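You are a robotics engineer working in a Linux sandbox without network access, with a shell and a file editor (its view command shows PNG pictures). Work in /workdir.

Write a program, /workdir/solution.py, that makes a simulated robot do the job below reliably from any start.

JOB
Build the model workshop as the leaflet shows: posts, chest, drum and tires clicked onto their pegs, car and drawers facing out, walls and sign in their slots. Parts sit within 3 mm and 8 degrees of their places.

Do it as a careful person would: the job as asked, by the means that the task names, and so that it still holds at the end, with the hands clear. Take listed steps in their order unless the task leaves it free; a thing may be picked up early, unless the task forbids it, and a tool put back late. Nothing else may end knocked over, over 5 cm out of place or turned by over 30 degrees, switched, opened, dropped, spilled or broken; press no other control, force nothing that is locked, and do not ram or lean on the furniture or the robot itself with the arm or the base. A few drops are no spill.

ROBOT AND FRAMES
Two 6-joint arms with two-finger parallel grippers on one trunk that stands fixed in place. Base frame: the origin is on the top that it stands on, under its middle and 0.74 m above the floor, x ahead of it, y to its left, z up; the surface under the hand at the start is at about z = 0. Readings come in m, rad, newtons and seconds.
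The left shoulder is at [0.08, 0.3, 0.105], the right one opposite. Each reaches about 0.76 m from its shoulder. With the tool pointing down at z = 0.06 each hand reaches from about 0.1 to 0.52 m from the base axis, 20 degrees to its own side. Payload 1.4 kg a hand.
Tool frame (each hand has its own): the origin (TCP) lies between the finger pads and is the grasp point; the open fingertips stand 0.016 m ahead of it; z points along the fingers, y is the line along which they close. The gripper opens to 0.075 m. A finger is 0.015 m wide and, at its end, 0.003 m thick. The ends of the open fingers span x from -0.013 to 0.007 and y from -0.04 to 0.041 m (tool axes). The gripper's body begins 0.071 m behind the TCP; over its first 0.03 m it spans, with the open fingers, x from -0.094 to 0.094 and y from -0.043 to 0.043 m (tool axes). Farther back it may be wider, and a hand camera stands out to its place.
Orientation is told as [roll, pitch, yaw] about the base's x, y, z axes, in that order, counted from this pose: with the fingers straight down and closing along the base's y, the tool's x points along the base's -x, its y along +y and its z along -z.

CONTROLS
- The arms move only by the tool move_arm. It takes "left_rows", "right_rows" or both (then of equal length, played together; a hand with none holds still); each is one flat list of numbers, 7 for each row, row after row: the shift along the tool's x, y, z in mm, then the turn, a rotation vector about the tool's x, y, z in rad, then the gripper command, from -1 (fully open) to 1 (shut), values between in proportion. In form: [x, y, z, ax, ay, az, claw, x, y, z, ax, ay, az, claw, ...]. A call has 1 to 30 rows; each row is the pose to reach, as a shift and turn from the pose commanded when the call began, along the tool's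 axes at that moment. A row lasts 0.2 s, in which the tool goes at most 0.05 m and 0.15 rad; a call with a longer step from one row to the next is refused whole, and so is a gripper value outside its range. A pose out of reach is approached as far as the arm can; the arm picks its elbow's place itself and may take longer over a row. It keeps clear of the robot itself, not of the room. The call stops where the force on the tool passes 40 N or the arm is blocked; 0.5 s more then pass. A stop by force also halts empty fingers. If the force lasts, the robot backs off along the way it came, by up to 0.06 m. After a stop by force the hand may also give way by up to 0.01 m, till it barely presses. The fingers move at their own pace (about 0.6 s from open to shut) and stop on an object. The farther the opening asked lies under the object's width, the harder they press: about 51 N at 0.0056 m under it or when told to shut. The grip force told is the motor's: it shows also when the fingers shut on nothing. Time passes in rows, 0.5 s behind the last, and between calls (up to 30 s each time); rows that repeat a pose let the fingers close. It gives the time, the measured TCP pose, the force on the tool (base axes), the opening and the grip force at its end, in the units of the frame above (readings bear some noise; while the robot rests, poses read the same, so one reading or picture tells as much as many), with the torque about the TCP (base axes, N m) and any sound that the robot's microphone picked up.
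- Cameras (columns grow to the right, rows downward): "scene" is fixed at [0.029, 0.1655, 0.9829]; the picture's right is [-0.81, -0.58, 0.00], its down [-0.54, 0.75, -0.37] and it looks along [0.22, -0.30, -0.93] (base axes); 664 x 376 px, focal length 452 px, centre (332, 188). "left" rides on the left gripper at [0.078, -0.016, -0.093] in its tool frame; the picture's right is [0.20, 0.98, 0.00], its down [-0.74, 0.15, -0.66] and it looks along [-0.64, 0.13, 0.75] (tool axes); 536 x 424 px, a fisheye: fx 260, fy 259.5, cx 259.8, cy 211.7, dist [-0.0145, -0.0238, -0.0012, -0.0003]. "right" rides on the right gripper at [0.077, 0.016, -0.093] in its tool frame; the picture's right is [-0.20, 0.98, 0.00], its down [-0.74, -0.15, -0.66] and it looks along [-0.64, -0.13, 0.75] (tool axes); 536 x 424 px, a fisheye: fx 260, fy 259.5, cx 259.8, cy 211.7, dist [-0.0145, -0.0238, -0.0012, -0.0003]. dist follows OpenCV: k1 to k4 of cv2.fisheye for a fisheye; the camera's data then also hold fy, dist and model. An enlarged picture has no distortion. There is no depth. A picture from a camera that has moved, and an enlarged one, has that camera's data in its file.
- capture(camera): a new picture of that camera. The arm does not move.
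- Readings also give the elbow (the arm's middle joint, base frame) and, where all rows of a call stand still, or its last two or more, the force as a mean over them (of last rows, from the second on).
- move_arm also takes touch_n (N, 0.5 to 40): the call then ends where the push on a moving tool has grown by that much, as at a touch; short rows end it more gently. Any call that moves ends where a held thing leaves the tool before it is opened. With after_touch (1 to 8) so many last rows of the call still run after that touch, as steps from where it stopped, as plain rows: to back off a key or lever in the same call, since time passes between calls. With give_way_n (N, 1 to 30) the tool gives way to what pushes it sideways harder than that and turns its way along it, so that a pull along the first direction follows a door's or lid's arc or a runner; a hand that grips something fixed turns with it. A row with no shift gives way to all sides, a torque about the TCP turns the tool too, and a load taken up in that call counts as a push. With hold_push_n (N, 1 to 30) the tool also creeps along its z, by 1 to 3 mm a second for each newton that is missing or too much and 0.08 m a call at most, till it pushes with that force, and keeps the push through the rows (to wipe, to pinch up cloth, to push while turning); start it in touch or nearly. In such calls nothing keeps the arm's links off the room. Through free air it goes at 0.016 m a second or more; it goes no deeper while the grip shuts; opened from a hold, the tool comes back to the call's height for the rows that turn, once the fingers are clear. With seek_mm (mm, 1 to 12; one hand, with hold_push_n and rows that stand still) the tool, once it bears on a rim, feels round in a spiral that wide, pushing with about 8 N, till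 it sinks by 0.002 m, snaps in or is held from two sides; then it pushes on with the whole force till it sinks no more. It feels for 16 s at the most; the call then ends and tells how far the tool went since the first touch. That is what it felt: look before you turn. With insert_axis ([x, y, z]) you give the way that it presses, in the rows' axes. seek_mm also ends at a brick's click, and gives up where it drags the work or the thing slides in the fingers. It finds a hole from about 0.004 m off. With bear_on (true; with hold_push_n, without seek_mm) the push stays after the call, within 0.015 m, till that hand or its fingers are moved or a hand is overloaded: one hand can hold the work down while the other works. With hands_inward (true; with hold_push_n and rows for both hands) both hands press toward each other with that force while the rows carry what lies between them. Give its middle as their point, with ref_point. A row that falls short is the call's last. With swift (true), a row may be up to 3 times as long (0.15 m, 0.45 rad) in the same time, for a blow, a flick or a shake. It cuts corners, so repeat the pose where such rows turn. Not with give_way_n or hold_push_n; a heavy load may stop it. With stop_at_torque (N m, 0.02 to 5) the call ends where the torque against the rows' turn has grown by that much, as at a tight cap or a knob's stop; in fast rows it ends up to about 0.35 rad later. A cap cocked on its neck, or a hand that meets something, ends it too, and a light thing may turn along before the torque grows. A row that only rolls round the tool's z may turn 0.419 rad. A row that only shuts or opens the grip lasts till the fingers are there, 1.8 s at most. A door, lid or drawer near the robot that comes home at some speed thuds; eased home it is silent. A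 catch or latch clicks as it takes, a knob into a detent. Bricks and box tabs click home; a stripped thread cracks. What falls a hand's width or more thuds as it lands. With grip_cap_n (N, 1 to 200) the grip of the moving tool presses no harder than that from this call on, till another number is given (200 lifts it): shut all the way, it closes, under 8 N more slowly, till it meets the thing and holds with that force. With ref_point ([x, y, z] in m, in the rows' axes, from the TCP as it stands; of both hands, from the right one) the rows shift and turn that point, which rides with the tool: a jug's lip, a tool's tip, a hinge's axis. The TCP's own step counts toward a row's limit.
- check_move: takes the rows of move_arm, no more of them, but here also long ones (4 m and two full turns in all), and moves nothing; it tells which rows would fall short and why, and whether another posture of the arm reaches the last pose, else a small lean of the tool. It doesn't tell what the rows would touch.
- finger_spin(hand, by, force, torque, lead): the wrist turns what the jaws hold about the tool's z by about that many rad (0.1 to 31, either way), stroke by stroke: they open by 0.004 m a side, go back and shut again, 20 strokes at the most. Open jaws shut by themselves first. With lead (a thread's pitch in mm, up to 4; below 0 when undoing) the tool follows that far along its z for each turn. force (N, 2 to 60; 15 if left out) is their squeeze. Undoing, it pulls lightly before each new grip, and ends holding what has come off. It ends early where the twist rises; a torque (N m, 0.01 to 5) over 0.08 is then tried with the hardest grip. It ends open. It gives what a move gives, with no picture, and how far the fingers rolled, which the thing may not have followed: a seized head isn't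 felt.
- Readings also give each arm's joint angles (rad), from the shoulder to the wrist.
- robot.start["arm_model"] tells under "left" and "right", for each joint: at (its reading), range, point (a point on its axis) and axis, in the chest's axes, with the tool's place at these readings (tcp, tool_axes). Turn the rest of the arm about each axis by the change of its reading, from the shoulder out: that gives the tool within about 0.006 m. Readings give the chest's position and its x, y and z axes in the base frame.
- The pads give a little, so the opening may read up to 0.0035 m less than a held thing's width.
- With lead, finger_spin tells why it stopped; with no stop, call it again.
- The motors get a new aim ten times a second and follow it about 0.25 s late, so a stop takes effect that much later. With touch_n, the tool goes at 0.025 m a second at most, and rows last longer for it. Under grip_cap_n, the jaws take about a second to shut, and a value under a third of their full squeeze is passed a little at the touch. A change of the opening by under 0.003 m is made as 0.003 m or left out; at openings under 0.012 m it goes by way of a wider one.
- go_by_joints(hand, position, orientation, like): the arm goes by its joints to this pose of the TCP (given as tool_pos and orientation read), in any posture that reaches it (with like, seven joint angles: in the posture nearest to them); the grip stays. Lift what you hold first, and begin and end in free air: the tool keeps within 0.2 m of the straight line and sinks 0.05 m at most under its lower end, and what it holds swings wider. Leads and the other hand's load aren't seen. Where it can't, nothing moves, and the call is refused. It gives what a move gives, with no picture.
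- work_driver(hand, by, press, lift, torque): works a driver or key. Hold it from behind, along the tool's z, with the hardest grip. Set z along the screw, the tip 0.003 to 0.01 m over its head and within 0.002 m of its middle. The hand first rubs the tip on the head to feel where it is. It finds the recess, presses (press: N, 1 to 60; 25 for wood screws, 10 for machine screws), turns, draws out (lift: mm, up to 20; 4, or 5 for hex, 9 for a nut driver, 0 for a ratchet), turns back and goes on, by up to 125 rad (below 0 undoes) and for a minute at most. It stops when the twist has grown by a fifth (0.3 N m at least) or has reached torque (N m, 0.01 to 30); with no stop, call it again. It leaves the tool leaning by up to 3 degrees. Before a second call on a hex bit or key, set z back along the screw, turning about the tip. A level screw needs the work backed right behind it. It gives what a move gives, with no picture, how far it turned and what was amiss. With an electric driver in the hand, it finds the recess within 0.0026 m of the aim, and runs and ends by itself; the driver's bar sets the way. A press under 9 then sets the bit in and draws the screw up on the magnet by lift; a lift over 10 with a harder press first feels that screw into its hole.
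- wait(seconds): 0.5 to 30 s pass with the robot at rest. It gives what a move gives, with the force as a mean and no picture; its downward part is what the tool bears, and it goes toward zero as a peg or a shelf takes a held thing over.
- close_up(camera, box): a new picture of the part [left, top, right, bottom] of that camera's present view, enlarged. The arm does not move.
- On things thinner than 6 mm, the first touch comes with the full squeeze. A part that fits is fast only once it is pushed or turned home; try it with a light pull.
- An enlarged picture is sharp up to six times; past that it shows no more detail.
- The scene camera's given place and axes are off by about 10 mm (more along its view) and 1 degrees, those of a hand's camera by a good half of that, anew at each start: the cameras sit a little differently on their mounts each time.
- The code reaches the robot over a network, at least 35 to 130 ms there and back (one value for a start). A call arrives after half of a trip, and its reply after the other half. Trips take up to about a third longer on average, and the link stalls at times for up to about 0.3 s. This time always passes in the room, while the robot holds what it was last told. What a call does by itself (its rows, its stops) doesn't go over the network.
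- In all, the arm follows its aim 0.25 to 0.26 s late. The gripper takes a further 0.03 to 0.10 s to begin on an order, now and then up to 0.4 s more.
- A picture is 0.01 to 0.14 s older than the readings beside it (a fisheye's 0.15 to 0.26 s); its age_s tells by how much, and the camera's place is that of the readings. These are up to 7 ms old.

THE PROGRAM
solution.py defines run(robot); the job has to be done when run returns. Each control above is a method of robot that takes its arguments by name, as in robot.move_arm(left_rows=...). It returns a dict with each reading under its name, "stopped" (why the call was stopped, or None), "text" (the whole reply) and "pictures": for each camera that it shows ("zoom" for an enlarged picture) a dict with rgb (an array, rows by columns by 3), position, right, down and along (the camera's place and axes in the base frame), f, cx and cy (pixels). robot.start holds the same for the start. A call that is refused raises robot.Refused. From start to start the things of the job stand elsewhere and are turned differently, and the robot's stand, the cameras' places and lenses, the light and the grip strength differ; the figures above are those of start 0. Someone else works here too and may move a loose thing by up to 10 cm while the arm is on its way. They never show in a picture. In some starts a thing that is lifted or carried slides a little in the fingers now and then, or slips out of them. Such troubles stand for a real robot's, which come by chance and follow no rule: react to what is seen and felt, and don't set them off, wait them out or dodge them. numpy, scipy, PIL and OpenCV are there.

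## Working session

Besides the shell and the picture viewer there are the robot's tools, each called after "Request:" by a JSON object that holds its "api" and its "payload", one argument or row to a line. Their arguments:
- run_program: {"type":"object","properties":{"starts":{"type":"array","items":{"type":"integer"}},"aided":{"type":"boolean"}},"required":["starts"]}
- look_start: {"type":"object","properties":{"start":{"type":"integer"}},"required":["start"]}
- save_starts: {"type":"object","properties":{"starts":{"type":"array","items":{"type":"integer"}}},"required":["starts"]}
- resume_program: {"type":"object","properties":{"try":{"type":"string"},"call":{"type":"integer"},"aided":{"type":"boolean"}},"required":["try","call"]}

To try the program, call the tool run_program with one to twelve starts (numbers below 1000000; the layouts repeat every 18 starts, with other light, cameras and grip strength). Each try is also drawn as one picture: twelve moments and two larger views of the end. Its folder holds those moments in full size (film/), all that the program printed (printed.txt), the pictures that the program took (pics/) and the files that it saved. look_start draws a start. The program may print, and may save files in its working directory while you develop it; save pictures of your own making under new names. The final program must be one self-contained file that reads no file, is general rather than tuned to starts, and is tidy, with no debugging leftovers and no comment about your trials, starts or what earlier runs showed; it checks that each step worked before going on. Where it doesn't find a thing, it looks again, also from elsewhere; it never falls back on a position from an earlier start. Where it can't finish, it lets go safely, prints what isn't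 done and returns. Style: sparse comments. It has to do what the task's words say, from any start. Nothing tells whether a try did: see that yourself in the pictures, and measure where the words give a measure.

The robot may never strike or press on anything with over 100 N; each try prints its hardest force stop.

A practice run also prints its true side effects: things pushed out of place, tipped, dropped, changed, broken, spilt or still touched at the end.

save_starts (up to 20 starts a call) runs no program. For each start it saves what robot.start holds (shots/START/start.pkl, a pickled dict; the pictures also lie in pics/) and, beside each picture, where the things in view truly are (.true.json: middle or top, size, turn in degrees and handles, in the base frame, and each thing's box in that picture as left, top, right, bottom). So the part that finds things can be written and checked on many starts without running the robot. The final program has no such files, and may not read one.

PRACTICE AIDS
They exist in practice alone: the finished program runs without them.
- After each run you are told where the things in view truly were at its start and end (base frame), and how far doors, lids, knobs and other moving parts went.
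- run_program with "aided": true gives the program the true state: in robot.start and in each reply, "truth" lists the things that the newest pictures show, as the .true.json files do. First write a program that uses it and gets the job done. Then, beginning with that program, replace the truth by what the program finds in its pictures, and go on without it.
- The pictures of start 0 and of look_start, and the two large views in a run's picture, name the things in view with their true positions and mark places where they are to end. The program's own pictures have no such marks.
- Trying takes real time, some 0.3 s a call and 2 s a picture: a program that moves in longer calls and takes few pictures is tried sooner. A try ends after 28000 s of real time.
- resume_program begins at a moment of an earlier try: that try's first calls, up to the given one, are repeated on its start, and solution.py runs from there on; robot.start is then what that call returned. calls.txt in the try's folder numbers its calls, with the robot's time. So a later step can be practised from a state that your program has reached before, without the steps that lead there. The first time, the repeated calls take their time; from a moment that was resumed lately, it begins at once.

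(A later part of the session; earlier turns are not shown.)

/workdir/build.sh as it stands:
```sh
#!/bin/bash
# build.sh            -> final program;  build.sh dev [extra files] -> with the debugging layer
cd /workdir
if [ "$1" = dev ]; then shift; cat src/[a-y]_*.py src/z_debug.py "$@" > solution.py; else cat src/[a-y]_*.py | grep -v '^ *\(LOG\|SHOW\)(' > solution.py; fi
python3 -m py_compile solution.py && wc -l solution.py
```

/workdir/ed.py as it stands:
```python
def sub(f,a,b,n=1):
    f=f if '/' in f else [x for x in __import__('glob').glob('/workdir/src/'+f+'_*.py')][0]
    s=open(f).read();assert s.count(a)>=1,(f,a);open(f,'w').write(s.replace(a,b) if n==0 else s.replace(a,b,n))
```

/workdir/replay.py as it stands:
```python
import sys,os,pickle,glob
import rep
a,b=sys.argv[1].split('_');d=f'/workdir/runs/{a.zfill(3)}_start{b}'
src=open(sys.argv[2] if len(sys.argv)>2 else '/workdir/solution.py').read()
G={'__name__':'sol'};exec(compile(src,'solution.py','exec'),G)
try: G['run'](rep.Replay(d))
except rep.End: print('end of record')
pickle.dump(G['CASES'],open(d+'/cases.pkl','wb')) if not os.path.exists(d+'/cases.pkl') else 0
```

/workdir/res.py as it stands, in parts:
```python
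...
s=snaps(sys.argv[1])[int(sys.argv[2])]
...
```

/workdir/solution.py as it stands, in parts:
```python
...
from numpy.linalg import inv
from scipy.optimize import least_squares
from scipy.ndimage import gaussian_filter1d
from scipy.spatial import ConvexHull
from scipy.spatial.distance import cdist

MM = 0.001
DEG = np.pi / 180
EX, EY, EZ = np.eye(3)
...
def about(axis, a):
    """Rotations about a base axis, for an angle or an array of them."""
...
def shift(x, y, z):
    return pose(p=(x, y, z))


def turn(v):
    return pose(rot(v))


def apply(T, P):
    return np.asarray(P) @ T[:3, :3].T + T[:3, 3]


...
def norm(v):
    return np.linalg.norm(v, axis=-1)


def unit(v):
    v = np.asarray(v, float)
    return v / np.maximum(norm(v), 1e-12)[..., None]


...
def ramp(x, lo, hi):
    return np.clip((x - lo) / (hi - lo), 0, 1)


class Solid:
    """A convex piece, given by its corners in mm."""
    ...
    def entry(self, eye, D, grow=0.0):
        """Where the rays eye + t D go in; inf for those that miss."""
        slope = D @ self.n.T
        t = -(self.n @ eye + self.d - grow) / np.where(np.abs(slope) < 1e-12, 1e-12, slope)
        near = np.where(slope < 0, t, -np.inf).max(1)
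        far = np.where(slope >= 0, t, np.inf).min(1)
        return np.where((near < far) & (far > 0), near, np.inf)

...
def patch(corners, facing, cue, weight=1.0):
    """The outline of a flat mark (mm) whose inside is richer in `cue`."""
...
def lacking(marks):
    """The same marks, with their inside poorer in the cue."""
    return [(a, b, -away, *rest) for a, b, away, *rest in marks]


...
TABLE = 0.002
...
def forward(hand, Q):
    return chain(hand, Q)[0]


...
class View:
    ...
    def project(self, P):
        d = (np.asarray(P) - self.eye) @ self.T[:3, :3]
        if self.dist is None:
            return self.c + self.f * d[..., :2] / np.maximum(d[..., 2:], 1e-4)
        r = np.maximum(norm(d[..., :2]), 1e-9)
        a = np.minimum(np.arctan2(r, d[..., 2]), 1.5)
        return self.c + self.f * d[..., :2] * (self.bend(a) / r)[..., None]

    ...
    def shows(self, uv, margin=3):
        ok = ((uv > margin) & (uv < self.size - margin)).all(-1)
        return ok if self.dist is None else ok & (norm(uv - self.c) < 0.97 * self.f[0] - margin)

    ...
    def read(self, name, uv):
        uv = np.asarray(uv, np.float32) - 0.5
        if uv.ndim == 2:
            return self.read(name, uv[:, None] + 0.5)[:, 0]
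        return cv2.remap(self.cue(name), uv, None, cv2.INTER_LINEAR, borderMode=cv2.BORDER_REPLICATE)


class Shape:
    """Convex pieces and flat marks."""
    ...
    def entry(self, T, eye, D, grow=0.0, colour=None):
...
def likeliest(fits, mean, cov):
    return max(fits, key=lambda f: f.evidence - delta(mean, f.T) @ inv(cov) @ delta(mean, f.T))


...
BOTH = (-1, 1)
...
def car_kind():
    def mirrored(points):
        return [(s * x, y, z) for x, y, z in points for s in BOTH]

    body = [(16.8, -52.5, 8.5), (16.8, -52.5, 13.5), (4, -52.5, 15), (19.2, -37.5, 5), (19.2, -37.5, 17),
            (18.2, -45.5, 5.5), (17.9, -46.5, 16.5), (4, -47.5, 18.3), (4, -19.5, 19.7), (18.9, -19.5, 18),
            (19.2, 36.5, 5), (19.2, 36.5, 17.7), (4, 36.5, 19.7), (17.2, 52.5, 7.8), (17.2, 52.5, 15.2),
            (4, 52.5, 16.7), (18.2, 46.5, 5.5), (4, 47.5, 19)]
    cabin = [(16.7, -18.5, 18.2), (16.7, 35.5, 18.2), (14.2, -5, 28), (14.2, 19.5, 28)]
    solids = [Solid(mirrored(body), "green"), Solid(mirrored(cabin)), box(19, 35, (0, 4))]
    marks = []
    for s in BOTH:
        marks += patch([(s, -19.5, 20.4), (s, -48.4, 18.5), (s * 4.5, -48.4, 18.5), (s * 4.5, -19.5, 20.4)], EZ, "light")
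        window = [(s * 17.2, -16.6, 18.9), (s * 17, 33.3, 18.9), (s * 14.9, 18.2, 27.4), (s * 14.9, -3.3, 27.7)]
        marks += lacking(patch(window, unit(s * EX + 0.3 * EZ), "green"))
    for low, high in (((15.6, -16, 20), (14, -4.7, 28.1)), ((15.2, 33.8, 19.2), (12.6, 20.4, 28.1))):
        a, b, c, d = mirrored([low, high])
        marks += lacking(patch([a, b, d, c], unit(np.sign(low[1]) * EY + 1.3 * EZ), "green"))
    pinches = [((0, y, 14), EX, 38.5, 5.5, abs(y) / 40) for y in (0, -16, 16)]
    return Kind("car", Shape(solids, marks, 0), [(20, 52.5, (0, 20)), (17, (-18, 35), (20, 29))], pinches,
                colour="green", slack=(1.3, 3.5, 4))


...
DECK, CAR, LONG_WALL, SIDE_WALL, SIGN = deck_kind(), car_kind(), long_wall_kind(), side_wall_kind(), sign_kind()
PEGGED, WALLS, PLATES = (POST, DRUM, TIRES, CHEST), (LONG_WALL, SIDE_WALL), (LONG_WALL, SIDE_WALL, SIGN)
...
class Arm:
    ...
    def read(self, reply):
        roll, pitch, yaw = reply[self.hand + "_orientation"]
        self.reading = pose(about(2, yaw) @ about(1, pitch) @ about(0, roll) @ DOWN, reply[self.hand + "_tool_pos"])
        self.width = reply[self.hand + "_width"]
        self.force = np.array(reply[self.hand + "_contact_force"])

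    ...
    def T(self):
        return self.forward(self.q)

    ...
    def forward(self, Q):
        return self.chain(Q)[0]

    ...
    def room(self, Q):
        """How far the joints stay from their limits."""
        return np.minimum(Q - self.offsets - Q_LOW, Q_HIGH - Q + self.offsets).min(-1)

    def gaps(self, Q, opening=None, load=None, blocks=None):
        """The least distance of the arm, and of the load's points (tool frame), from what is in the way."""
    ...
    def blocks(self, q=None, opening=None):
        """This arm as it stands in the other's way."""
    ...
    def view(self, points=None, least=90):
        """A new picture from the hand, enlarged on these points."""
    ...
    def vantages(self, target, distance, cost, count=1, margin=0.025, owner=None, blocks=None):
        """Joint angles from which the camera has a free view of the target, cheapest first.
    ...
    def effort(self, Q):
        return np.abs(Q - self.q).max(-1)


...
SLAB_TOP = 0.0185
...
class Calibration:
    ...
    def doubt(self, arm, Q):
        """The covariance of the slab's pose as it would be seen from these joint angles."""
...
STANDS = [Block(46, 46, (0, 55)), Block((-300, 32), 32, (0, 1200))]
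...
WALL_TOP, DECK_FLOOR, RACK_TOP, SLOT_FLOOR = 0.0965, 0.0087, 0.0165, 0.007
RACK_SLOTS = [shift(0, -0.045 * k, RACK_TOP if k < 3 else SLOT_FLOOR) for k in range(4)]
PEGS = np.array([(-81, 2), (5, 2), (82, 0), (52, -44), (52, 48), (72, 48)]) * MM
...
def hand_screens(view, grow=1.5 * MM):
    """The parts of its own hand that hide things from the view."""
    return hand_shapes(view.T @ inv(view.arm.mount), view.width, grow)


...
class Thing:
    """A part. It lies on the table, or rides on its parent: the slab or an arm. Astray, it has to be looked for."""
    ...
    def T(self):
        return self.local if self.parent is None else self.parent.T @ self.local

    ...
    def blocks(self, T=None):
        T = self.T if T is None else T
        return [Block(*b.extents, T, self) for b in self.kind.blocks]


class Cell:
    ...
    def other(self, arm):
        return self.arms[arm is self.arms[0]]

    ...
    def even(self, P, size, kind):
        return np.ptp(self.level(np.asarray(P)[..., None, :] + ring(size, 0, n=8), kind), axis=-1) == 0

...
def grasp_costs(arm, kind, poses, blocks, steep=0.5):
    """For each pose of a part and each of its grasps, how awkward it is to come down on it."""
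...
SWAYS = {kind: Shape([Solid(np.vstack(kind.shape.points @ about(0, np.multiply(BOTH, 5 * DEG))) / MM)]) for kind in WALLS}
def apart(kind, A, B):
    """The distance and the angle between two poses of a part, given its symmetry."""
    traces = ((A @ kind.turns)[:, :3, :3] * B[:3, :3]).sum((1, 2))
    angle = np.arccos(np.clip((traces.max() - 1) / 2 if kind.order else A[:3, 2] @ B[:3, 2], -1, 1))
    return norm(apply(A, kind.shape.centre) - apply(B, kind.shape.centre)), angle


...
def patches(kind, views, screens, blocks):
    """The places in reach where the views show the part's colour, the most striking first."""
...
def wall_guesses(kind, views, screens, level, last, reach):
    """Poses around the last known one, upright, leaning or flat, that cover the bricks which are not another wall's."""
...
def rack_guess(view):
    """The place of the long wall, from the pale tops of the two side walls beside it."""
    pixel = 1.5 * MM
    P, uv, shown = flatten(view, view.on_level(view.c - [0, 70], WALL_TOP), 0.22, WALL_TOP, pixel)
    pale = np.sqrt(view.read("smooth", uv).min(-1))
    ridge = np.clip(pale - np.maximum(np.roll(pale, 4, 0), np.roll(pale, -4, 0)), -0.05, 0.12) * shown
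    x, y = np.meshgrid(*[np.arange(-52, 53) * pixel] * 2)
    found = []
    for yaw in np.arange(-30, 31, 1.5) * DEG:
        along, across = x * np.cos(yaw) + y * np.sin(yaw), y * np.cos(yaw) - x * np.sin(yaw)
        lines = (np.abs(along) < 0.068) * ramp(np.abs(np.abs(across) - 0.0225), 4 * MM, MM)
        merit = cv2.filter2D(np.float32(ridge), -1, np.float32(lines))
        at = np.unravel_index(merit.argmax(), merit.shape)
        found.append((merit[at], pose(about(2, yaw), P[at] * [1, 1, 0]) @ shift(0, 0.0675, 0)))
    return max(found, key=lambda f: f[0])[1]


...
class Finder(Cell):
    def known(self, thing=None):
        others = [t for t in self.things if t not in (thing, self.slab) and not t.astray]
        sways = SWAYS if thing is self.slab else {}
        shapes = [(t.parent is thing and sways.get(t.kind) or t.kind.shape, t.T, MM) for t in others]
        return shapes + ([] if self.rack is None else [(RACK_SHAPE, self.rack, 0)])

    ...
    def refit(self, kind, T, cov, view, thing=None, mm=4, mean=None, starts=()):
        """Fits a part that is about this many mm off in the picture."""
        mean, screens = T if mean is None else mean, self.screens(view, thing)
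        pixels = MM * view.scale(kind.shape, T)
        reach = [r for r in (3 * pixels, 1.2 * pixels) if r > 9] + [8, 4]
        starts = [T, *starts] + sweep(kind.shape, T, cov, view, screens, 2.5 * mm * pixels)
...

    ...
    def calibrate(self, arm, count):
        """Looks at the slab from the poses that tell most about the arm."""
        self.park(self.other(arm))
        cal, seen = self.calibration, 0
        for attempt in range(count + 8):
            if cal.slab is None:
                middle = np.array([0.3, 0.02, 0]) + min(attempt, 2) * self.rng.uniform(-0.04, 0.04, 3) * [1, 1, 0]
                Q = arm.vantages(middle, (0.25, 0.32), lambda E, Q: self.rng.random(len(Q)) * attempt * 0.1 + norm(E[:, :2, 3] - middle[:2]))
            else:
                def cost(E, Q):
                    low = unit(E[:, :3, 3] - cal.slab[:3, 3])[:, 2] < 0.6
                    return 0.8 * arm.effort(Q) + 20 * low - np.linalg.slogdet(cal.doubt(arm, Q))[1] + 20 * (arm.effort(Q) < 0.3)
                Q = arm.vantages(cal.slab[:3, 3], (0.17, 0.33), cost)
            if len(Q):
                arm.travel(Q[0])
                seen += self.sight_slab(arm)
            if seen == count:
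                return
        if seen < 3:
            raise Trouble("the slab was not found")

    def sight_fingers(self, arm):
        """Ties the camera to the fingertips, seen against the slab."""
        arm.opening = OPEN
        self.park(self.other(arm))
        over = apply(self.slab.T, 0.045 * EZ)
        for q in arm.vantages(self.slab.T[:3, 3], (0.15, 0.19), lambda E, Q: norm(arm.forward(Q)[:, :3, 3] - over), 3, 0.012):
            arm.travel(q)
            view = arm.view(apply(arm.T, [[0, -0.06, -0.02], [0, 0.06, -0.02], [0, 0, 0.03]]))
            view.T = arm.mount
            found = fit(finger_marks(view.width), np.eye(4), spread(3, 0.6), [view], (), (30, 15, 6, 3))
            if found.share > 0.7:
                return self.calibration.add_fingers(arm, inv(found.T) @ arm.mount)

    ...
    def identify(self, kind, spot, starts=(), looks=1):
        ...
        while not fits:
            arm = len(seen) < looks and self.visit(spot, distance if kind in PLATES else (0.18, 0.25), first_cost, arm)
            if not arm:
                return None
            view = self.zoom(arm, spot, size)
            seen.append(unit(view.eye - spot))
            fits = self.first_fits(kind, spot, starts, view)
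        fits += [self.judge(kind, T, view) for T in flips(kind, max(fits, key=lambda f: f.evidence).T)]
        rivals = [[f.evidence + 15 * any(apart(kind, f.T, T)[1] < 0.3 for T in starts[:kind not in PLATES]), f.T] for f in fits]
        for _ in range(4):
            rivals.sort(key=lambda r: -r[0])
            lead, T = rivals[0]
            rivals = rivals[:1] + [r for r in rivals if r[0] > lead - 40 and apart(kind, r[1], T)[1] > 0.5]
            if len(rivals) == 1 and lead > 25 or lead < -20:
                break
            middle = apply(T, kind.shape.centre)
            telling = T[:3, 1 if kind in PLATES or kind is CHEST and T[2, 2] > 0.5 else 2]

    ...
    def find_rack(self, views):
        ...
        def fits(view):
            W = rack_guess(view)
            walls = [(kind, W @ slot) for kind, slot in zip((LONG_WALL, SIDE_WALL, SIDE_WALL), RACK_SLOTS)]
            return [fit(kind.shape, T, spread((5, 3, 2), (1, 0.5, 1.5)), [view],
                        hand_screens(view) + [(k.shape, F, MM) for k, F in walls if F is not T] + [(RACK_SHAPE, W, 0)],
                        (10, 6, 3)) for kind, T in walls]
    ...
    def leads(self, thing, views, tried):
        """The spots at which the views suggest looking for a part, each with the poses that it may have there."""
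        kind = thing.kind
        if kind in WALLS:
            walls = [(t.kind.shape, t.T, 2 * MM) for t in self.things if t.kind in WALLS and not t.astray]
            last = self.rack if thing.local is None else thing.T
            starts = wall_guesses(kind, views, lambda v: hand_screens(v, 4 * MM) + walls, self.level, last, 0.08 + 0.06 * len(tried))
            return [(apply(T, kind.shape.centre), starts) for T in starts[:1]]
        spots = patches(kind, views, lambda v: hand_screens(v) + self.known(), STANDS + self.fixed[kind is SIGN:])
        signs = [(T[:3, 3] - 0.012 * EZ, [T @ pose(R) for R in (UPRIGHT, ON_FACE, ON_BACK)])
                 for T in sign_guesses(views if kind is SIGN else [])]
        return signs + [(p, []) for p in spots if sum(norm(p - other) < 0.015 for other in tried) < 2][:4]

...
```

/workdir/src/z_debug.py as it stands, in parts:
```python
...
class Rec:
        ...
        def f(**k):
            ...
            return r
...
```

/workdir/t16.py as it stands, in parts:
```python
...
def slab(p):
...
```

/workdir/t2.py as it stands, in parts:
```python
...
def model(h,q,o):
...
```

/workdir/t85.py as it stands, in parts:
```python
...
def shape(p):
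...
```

```bash
cd /workdir && cat > /tmp/e.py <<'E'
from ed import sub
sub('i','''        sways = SWAYS if thing is self.slab else {}
        shapes = [(t.parent is thing and sways.get(t.kind) or t.kind.shape, t.T, MM) for t in others]
''','''        swaying = [t for t in others if t.kind in WALLS and t.parent is thing is self.slab]
        shapes = [(SWAYS[t.kind] if t in swaying else t.kind.shape, t.T, MM) for t in others]
''')
sub('i','''        rivals = [[f.evidence + 15 * any(apart(kind, f.T, T)[1] < 0.3 for T in starts[:kind not in PLATES]), f.T] for f in fits]
''','''        expected = [] if kind in PLATES else starts[:1]
        rivals = [[f.evidence + 15 * any(apart(kind, f.T, T)[1] < 0.3 for T in expected), f.T] for f in fits]
''')
sub('i','''        spots = patches(kind, views, lambda v: hand_screens(v) + self.known(), STANDS + self.fixed[kind is SIGN:])
''','''        blocks = STANDS + self.fixed[1 if kind is SIGN else 0:]  # the sign may be in the rack
        spots = patches(kind, views, lambda v: hand_screens(v) + self.known(), blocks)
''')
E
./py /tmp/e.py; ./build.sh; awk 'length>120{print FNR": "$0}' solution.py | cut -c1-175
```

```text
2603 solution.py
461:         return np.float32(ramp(np.abs(off), half + 5, half - 2) * ramp(sat + slope * off, lo, hi) * ramp(val, 0.06, 0.14))
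816:         marks += patch([(s, -19.5, 20.4), (s, -48.4, 18.5), (s * 4.5, -48.4, 18.5), (s * 4.5, -19.5, 20.4)], EZ, "light")
834:     return np.array([(x, 0, z) for x, z in grid if not any(a < abs(x) < b and c < z < d for a, b, c, d in openings)]) * MM
955:         own = norm(upper_arm - (T @ self.mount)[:, None, :3, 3] + 0.015 * (T @ self.mount)[:, None, :3, 2]).min(1) - 0.062
1121:         edge = np.maximum(np.abs(x * np.cos(yaw) + y * np.sin(yaw)) - 0.12, np.abs(y * np.cos(yaw) - x * np.sin(yaw)) - 0.08)
1315:         return STANDS + self.fixed + [b for t in self.things if t not in without and t.local is not None for b in t.blocks()]
1349:         roomy = (np.abs(on_slab) < np.array([0.104, 0.066]) - size).all(1) & (cdist(on_slab, PEGS).min(1) > size + 4 * MM)
1350:         P = P[np.where(P[:, 2] > TABLE, roomy & (size < 0.03) & (P[:, 2] == SLAB_TOP), self.even(P, size + 4 * MM, kind))]
1378:     """One carry: the part's pose and the grasp at both ends. It ends in the seat, at a free spot or in the other hand."""
1433:         self.puts = [grasp_costs(arm, self.kind, self.seats, blocks, 6 if self.kind in PEGGED else 2) for arm in self.arms]
1516:         return all(arm.room(q).min() > 0.05 and arm.gaps(q, 0.025, blocks=self.blocks + other.blocks(p[0], 0.025)).min() > 0.012
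1525: SWAYS = {kind: Shape([Solid(np.vstack(kind.shape.points @ about(0, np.multiply(BOTH, 5 * DEG))) / MM)]) for kind in WALLS}
1545:                 cv2.fillConvexPoly(outline, cv2.convexHull(np.int32(view.project(apply(T, s.points)) * 4 - 8)), 1, shift=4)
1565:     return np.all([view.shows(view.project(P))] + [s.entry(T, view.eye, P - view.eye, grow) > 1 for s, T, grow in screens], 0)
1587:     thirds = [cv2.matchTemplate(face[:, k:k + 139], model[:, k:k + 115], cv2.TM_CCOEFF_NORMED).max() for k in (0, 115, 230)]
1679:             rgb = view.read("smooth", view.project(line + np.array([-20, -2.5, 0, 2.5, 20])[:, None, None] * MM * across))
1718:         if merits[k] > max(0.7 * merits.max(), 0.03) and all(norm(T[k, :3, 3] - other[:3, 3]) > 8 * MM for other in kept):
1779:         return likeliest([self.refit(kind, T @ turn(EX * lean * DEG), cov, view, thing, mm, T) for lean in (0, -5, 5)], T, cov)
1845:                 Q = arm.vantages(middle, (0.25, 0.32), lambda E, Q: self.rng.random(len(Q)) * attempt * 0.1 + norm(E[:, :2, 3] - middle[:2]))
1849:                     return 0.8 * arm.effort(Q) + 20 * low - np.linalg.slogdet(cal.doubt(arm, Q))[1] + 20 * (arm.effort(Q) < 0.3)
1864:         for q in arm.vantages(self.slab.T[:3, 3], (0.15, 0.19), lambda E, Q: norm(arm.forward(Q)[:, :3, 3] - over), 3, 0.012):
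1875:         starts = [mean @ shift(x, 0, 0) for x in np.linspace(-STRIPE, STRIPE, 7) * MM]  # its stripes are easily mixed up
1994:             starts = wall_guesses(kind, views, lambda v: hand_screens(v, 4 * MM) + walls, self.level, last, 0.08 + 0.06 * len(tried))
2003:         """Looks where the part should be, around there, and then all over the table. If it is gone, it is struck off."""
2437:         racked = [Thing(kind, self.rack @ slot) for kind, slot in zip((LONG_WALL, SIDE_WALL, SIDE_WALL, SIGN), RACK_SLOTS)]
```

```bash
cd /workdir && cat > /tmp/e.py <<'E'
from ed import sub
sub('c','''        return np.float32(ramp(np.abs(off), half + 5, half - 2) * ramp(sat + slope * off, lo, hi) * ramp(val, 0.06, 0.14))
''','''        rich = ramp(sat + slope * off, lo, hi) * ramp(val, 0.06, 0.14)
        return np.float32(ramp(np.abs(off), half + 5, half - 2) * rich)
''')
sub('d','''        marks += patch([(s, -19.5, 20.4), (s, -48.4, 18.5), (s * 4.5, -48.4, 18.5), (s * 4.5, -19.5, 20.4)], EZ, "light")
''','''        stripe = [(s, -19.5, 20.4), (s, -48.4, 18.5), (s * 4.5, -48.4, 18.5), (s * 4.5, -19.5, 20.4)]
''')
sub('d','''        marks += lacking(patch(window, unit''','''        marks += patch(stripe, EZ, "light") + lacking(patch(window, unit''')
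sub('d','''    return np.array([(x, 0, z) for x, z in grid if not any(a < abs(x) < b and c < z < d for a, b, c, d in openings)]) * MM
''','''    points = [(x, 0, z) for x, z in grid if not any(a < abs(x) < b and c < z < d for a, b, c, d in openings)]
    return np.array(points) * MM
''')
sub('e','''        own = norm(upper_arm - (T @ self.mount)[:, None, :3, 3] + 0.015 * (T @ self.mount)[:, None, :3, 2]).min(1) - 0.062
''','''        own = norm(upper_arm - (T @ self.mount @ shift(0, 0, -0.015))[:, None, :3, 3]).min(1) - 0.062
''')
sub('f','''        edge = np.maximum(np.abs(x * np.cos(yaw) + y * np.sin(yaw)) - 0.12, np.abs(y * np.cos(yaw) - x * np.sin(yaw)) - 0.08)
''','''        along, across = x * np.cos(yaw) + y * np.sin(yaw), y * np.cos(yaw) - x * np.sin(yaw)
        edge = np.maximum(np.abs(along) - 0.12, np.abs(across) - 0.08)
''')
sub('g','''        return STANDS + self.fixed + [b for t in self.things if t not in without and t.local is not None for b in t.blocks()]
''','''        things = [t for t in self.things if t not in without and t.local is not None]
        return STANDS + self.fixed + [b for t in things for b in t.blocks()]
''')
sub('g','''        roomy = (np.abs(on_slab) < np.array([0.104, 0.066]) - size).all(1) & (cdist(on_slab, PEGS).min(1) > size + 4 * MM)
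        P = P[np.where(P[:, 2] > TABLE, roomy & (size < 0.03) & (P[:, 2] == SLAB_TOP), self.even(P, size + 4 * MM, kind))]
''','''        roomy = (np.abs(on_slab) < np.array([0.104, 0.066]) - size).all(1) & (P[:, 2] == SLAB_TOP)
        roomy &= (cdist(on_slab, PEGS).min(1) > size + 4 * MM) & (size < 0.03)
        P = P[np.where(P[:, 2] > TABLE, roomy, self.even(P, size + 4 * MM, kind))]
''')
sub('h','''"""One carry: the part's pose and the grasp at both ends. It ends in the seat, at a free spot or in the other hand."""''','''"""One carry, to the seat, a free spot or the other hand: the part's pose and the grasp at both ends."""''')
sub('h','''        self.puts = [grasp_costs(arm, self.kind, self.seats, blocks, 6 if self.kind in PEGGED else 2) for arm in self.arms]
''','''        steep = 6 if self.kind in PEGGED else 2
        self.puts = [grasp_costs(arm, self.kind, self.seats, blocks, steep) for arm in self.arms]
''')
sub('h','''        return all(arm.room(q).min() > 0.05 and arm.gaps(q, 0.025, blocks=self.blocks + other.blocks(p[0], 0.025)).min() > 0.012
''','''        return all(arm.room(q).min() > 0.05
                   and arm.gaps(q, 0.025, blocks=self.blocks + other.blocks(p[0], 0.025)).min() > 0.012
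''')
sub('i','''SWAYS = {kind: Shape([Solid(np.vstack(kind.shape.points @ about(0, np.multiply(BOTH, 5 * DEG))) / MM)]) for kind in WALLS}''','''SWAYS = {kind: Shape([Solid(np.vstack(kind.shape.points @ about(0, [-5 * DEG, 5 * DEG])) / MM)]) for kind in WALLS}''')
sub('i','''                cv2.fillConvexPoly(outline, cv2.convexHull(np.int32(view.project(apply(T, s.points)) * 4 - 8)), 1, shift=4)
''','''                corners = np.int32(view.project(apply(T, s.points)) * 4 - 8)
                cv2.fillConvexPoly(outline, cv2.convexHull(corners), 1, shift=4)
''')
sub('i','''    return np.all([view.shows(view.project(P))] + [s.entry(T, view.eye, P - view.eye, grow) > 1 for s, T, grow in screens], 0)
''','''    unhidden = [s.entry(T, view.eye, P - view.eye, grow) > 1 for s, T, grow in screens]
    return np.all([view.shows(view.project(P))] + unhidden, 0)
''')
sub('i','''    thirds = [cv2.matchTemplate(face[:, k:k + 139], model[:, k:k + 115], cv2.TM_CCOEFF_NORMED).max() for k in (0, 115, 230)]
''','''    thirds = [cv2.matchTemplate(face[:, k:k + 139], model[:, k:k + 115], cv2.TM_CCOEFF_NORMED).max()
              for k in (0, 115, 230)]
''')
sub('i','''            rgb = view.read("smooth", view.project(line + np.array([-20, -2.5, 0, 2.5, 20])[:, None, None] * MM * across))
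''','''            lines = line + np.array([-20, -2.5, 0, 2.5, 20])[:, None, None] * MM * across
            rgb = view.read("smooth", view.project(lines))
''')
sub('i','''        if merits[k] > max(0.7 * merits.max(), 0.03) and all(norm(T[k, :3, 3] - other[:3, 3]) > 8 * MM for other in kept):
''','''        distinct = all(norm(T[k, :3, 3] - other[:3, 3]) > 8 * MM for other in kept)
        if distinct and merits[k] > max(0.7 * merits.max(), 0.03):
''')
sub('i','''        return likeliest([self.refit(kind, T @ turn(EX * lean * DEG), cov, view, thing, mm, T) for lean in (0, -5, 5)], T, cov)
''','''        fits = [self.refit(kind, T @ turn(EX * lean * DEG), cov, view, thing, mm, T) for lean in (0, -5, 5)]
        return likeliest(fits, T, cov)
''')
sub('i','''        cal, seen = self.calibration, 0
        for attempt in range(count + 8):
            if cal.slab is None:
                middle = np.array([0.3, 0.02, 0]) + min(attempt, 2) * self.rng.uniform(-0.04, 0.04, 3) * [1, 1, 0]
                Q = arm.vantages(middle, (0.25, 0.32), lambda E, Q: self.rng.random(len(Q)) * attempt * 0.1 + norm(E[:, :2, 3] - middle[:2]))
            else:
                def cost(E, Q):
                    low = unit(E[:, :3, 3] - cal.slab[:3, 3])[:, 2] < 0.6
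                    return 0.8 * arm.effort(Q) + 20 * low - np.linalg.slogdet(cal.doubt(arm, Q))[1] + 20 * (arm.effort(Q) < 0.3)
                Q = arm.vantages(cal.slab[:3, 3], (0.17, 0.33), cost)
''','''        cal, seen = self.calibration, 0

        def overhead(E, Q):
            return self.rng.random(len(Q)) * attempt * 0.1 + norm(E[:, :2, 3] - middle[:2])

        def telling(E, Q):
            low, stale = unit(E[:, :3, 3] - cal.slab[:3, 3])[:, 2] < 0.6, arm.effort(Q) < 0.3
            return 0.8 * arm.effort(Q) + 20 * low - np.linalg.slogdet(cal.doubt(arm, Q))[1] + 20 * stale
        for attempt in range(count + 8):
            if cal.slab is None:
                middle = np.array([0.3, 0.02, 0]) + min(attempt, 2) * self.rng.uniform(-0.04, 0.04, 3) * [1, 1, 0]
                Q = arm.vantages(middle, (0.25, 0.32), overhead)
            else:
                Q = arm.vantages(cal.slab[:3, 3], (0.17, 0.33), telling)
''')
sub('i','''        over = apply(self.slab.T, 0.045 * EZ)
        for q in arm.vantages(self.slab.T[:3, 3], (0.15, 0.19), lambda E, Q: norm(arm.forward(Q)[:, :3, 3] - over), 3, 0.012):
''','''        middle, over = apply(self.slab.T, [0 * EZ, 0.045 * EZ])
        for q in arm.vantages(middle, (0.15, 0.19), lambda E, Q: norm(arm.forward(Q)[:, :3, 3] - over), 3, 0.012):
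''')
sub('i','# its stripes are easily mixed up','# the stripes look alike')
sub('i','''            last = self.rack if thing.local is None else thing.T
            starts = wall_guesses(kind, views, lambda v: hand_screens(v, 4 * MM) + walls, self.level, last, 0.08 + 0.06 * len(tried))
''','''            last, reach = self.rack if thing.local is None else thing.T, 0.08 + 0.06 * len(tried)
            starts = wall_guesses(kind, views, lambda v: hand_screens(v, 4 * MM) + walls, self.level, last, reach)
''')
sub('i','''"""Looks where the part should be, around there, and then all over the table. If it is gone, it is struck off."""''','''"""Looks where the part should be, around there, then all over the table. If it is gone, it is struck off."""''')
sub('k','''        racked = [Thing(kind, self.rack @ slot) for kind, slot in zip((LONG_WALL, SIDE_WALL, SIDE_WALL, SIGN), RACK_SLOTS)]
''','''        racked = [Thing(kind, self.rack @ slot) for kind, slot in zip(RACKED, RACK_SLOTS)]
''')
sub('i','zip((LONG_WALL, SIDE_WALL, SIDE_WALL), RACK_SLOTS)','zip(RACKED[:3], RACK_SLOTS)')
sub('g','RACK_SLOTS = [shift','RACKED = (LONG_WALL, SIDE_WALL, SIDE_WALL, SIGN)\nRACK_SLOTS = [shift')
sub('a','''from scipy.optimize import least_squares
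from scipy.ndimage import gaussian_filter1d
''','''from scipy.ndimage import gaussian_filter1d
from scipy.optimize import least_squares
''')
E
./py /tmp/e.py; ./build.sh; awk 'length>120{print FNR": "$0}' solution.py | cut -c1-175; python3 -m pyflakes solution.py 2>&1 | head; cat res.py; time ./py replay.py 21_63 | tail -3
```

```text
2621 solution.py
python3.13: No module named pyflakes
# res.py 20_53 631 [extra code] : dev build that restores the job's state of that picture
import sys,pickle,base64,os
from snap import snaps
s=snaps(sys.argv[1])[int(sys.argv[2])]
open('/tmp/resume.py','w').write(f'''
import base64 as _b
_S=_pk.loads(_b.b64decode({base64.b64encode(pickle.dumps(s))!r}))
def _restore(job):
    s=_S;K={{k.name:k for k in (SLAB,POST,DRUM,TIRES,CHEST,DECK,CAR,LONG_WALL,SIDE_WALL,SIGN)}}
    for a,x in zip(job.arms,s['arms']): a.__dict__.update({{k:v for k,v in x.items() if k not in('reading','width')}})
    job.rack=s['rack'];job.fixed=furniture(job.rack);job.slab=Thing(SLAB,s['slab'],False)
    for name,local,parent,astray,seat in s['things']:
        t=job.slab if name=='slab' else Thing(K[name],local,astray);t.seat=None if seat is None else next(x for k,x in STEPS if np.allclose(x,seat,atol=2e-3))
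        if parent: t.parent=job.slab if parent=='slab' else job.arms[HANDS.index(parent)]
        if parent in HANDS: t.parent.held=t
        job.things.append(t)
    _after(job)
    return True
def _after(job): pass
Job.take_stock=_restore
_run0=_run
def _run(robot):
    P={{h:robot.capture(camera=h)['pictures'][h] for h in HANDS}};robot.start=dict(robot.wait(seconds=0.5),pictures=P);robot._all[0]=('start',{{}},_strip(robot.start));_run0(robot)
''')
os.system('./build.sh dev /tmp/resume.py '+' '.join(sys.argv[3:]))
the right arm was held up on its way
DIVERGED at 76 close_up move_arm
end of record
real	0m19.200s
user	0m19.125s
sys	0m0.252s
```

```bash
cd /workdir && ./build.sh dev && cp -r src bak/src_028 && df -h /workdir | tail -1
```

```text
2731 solution.py
/dev/vda        252G   11G   71G  14% /
```

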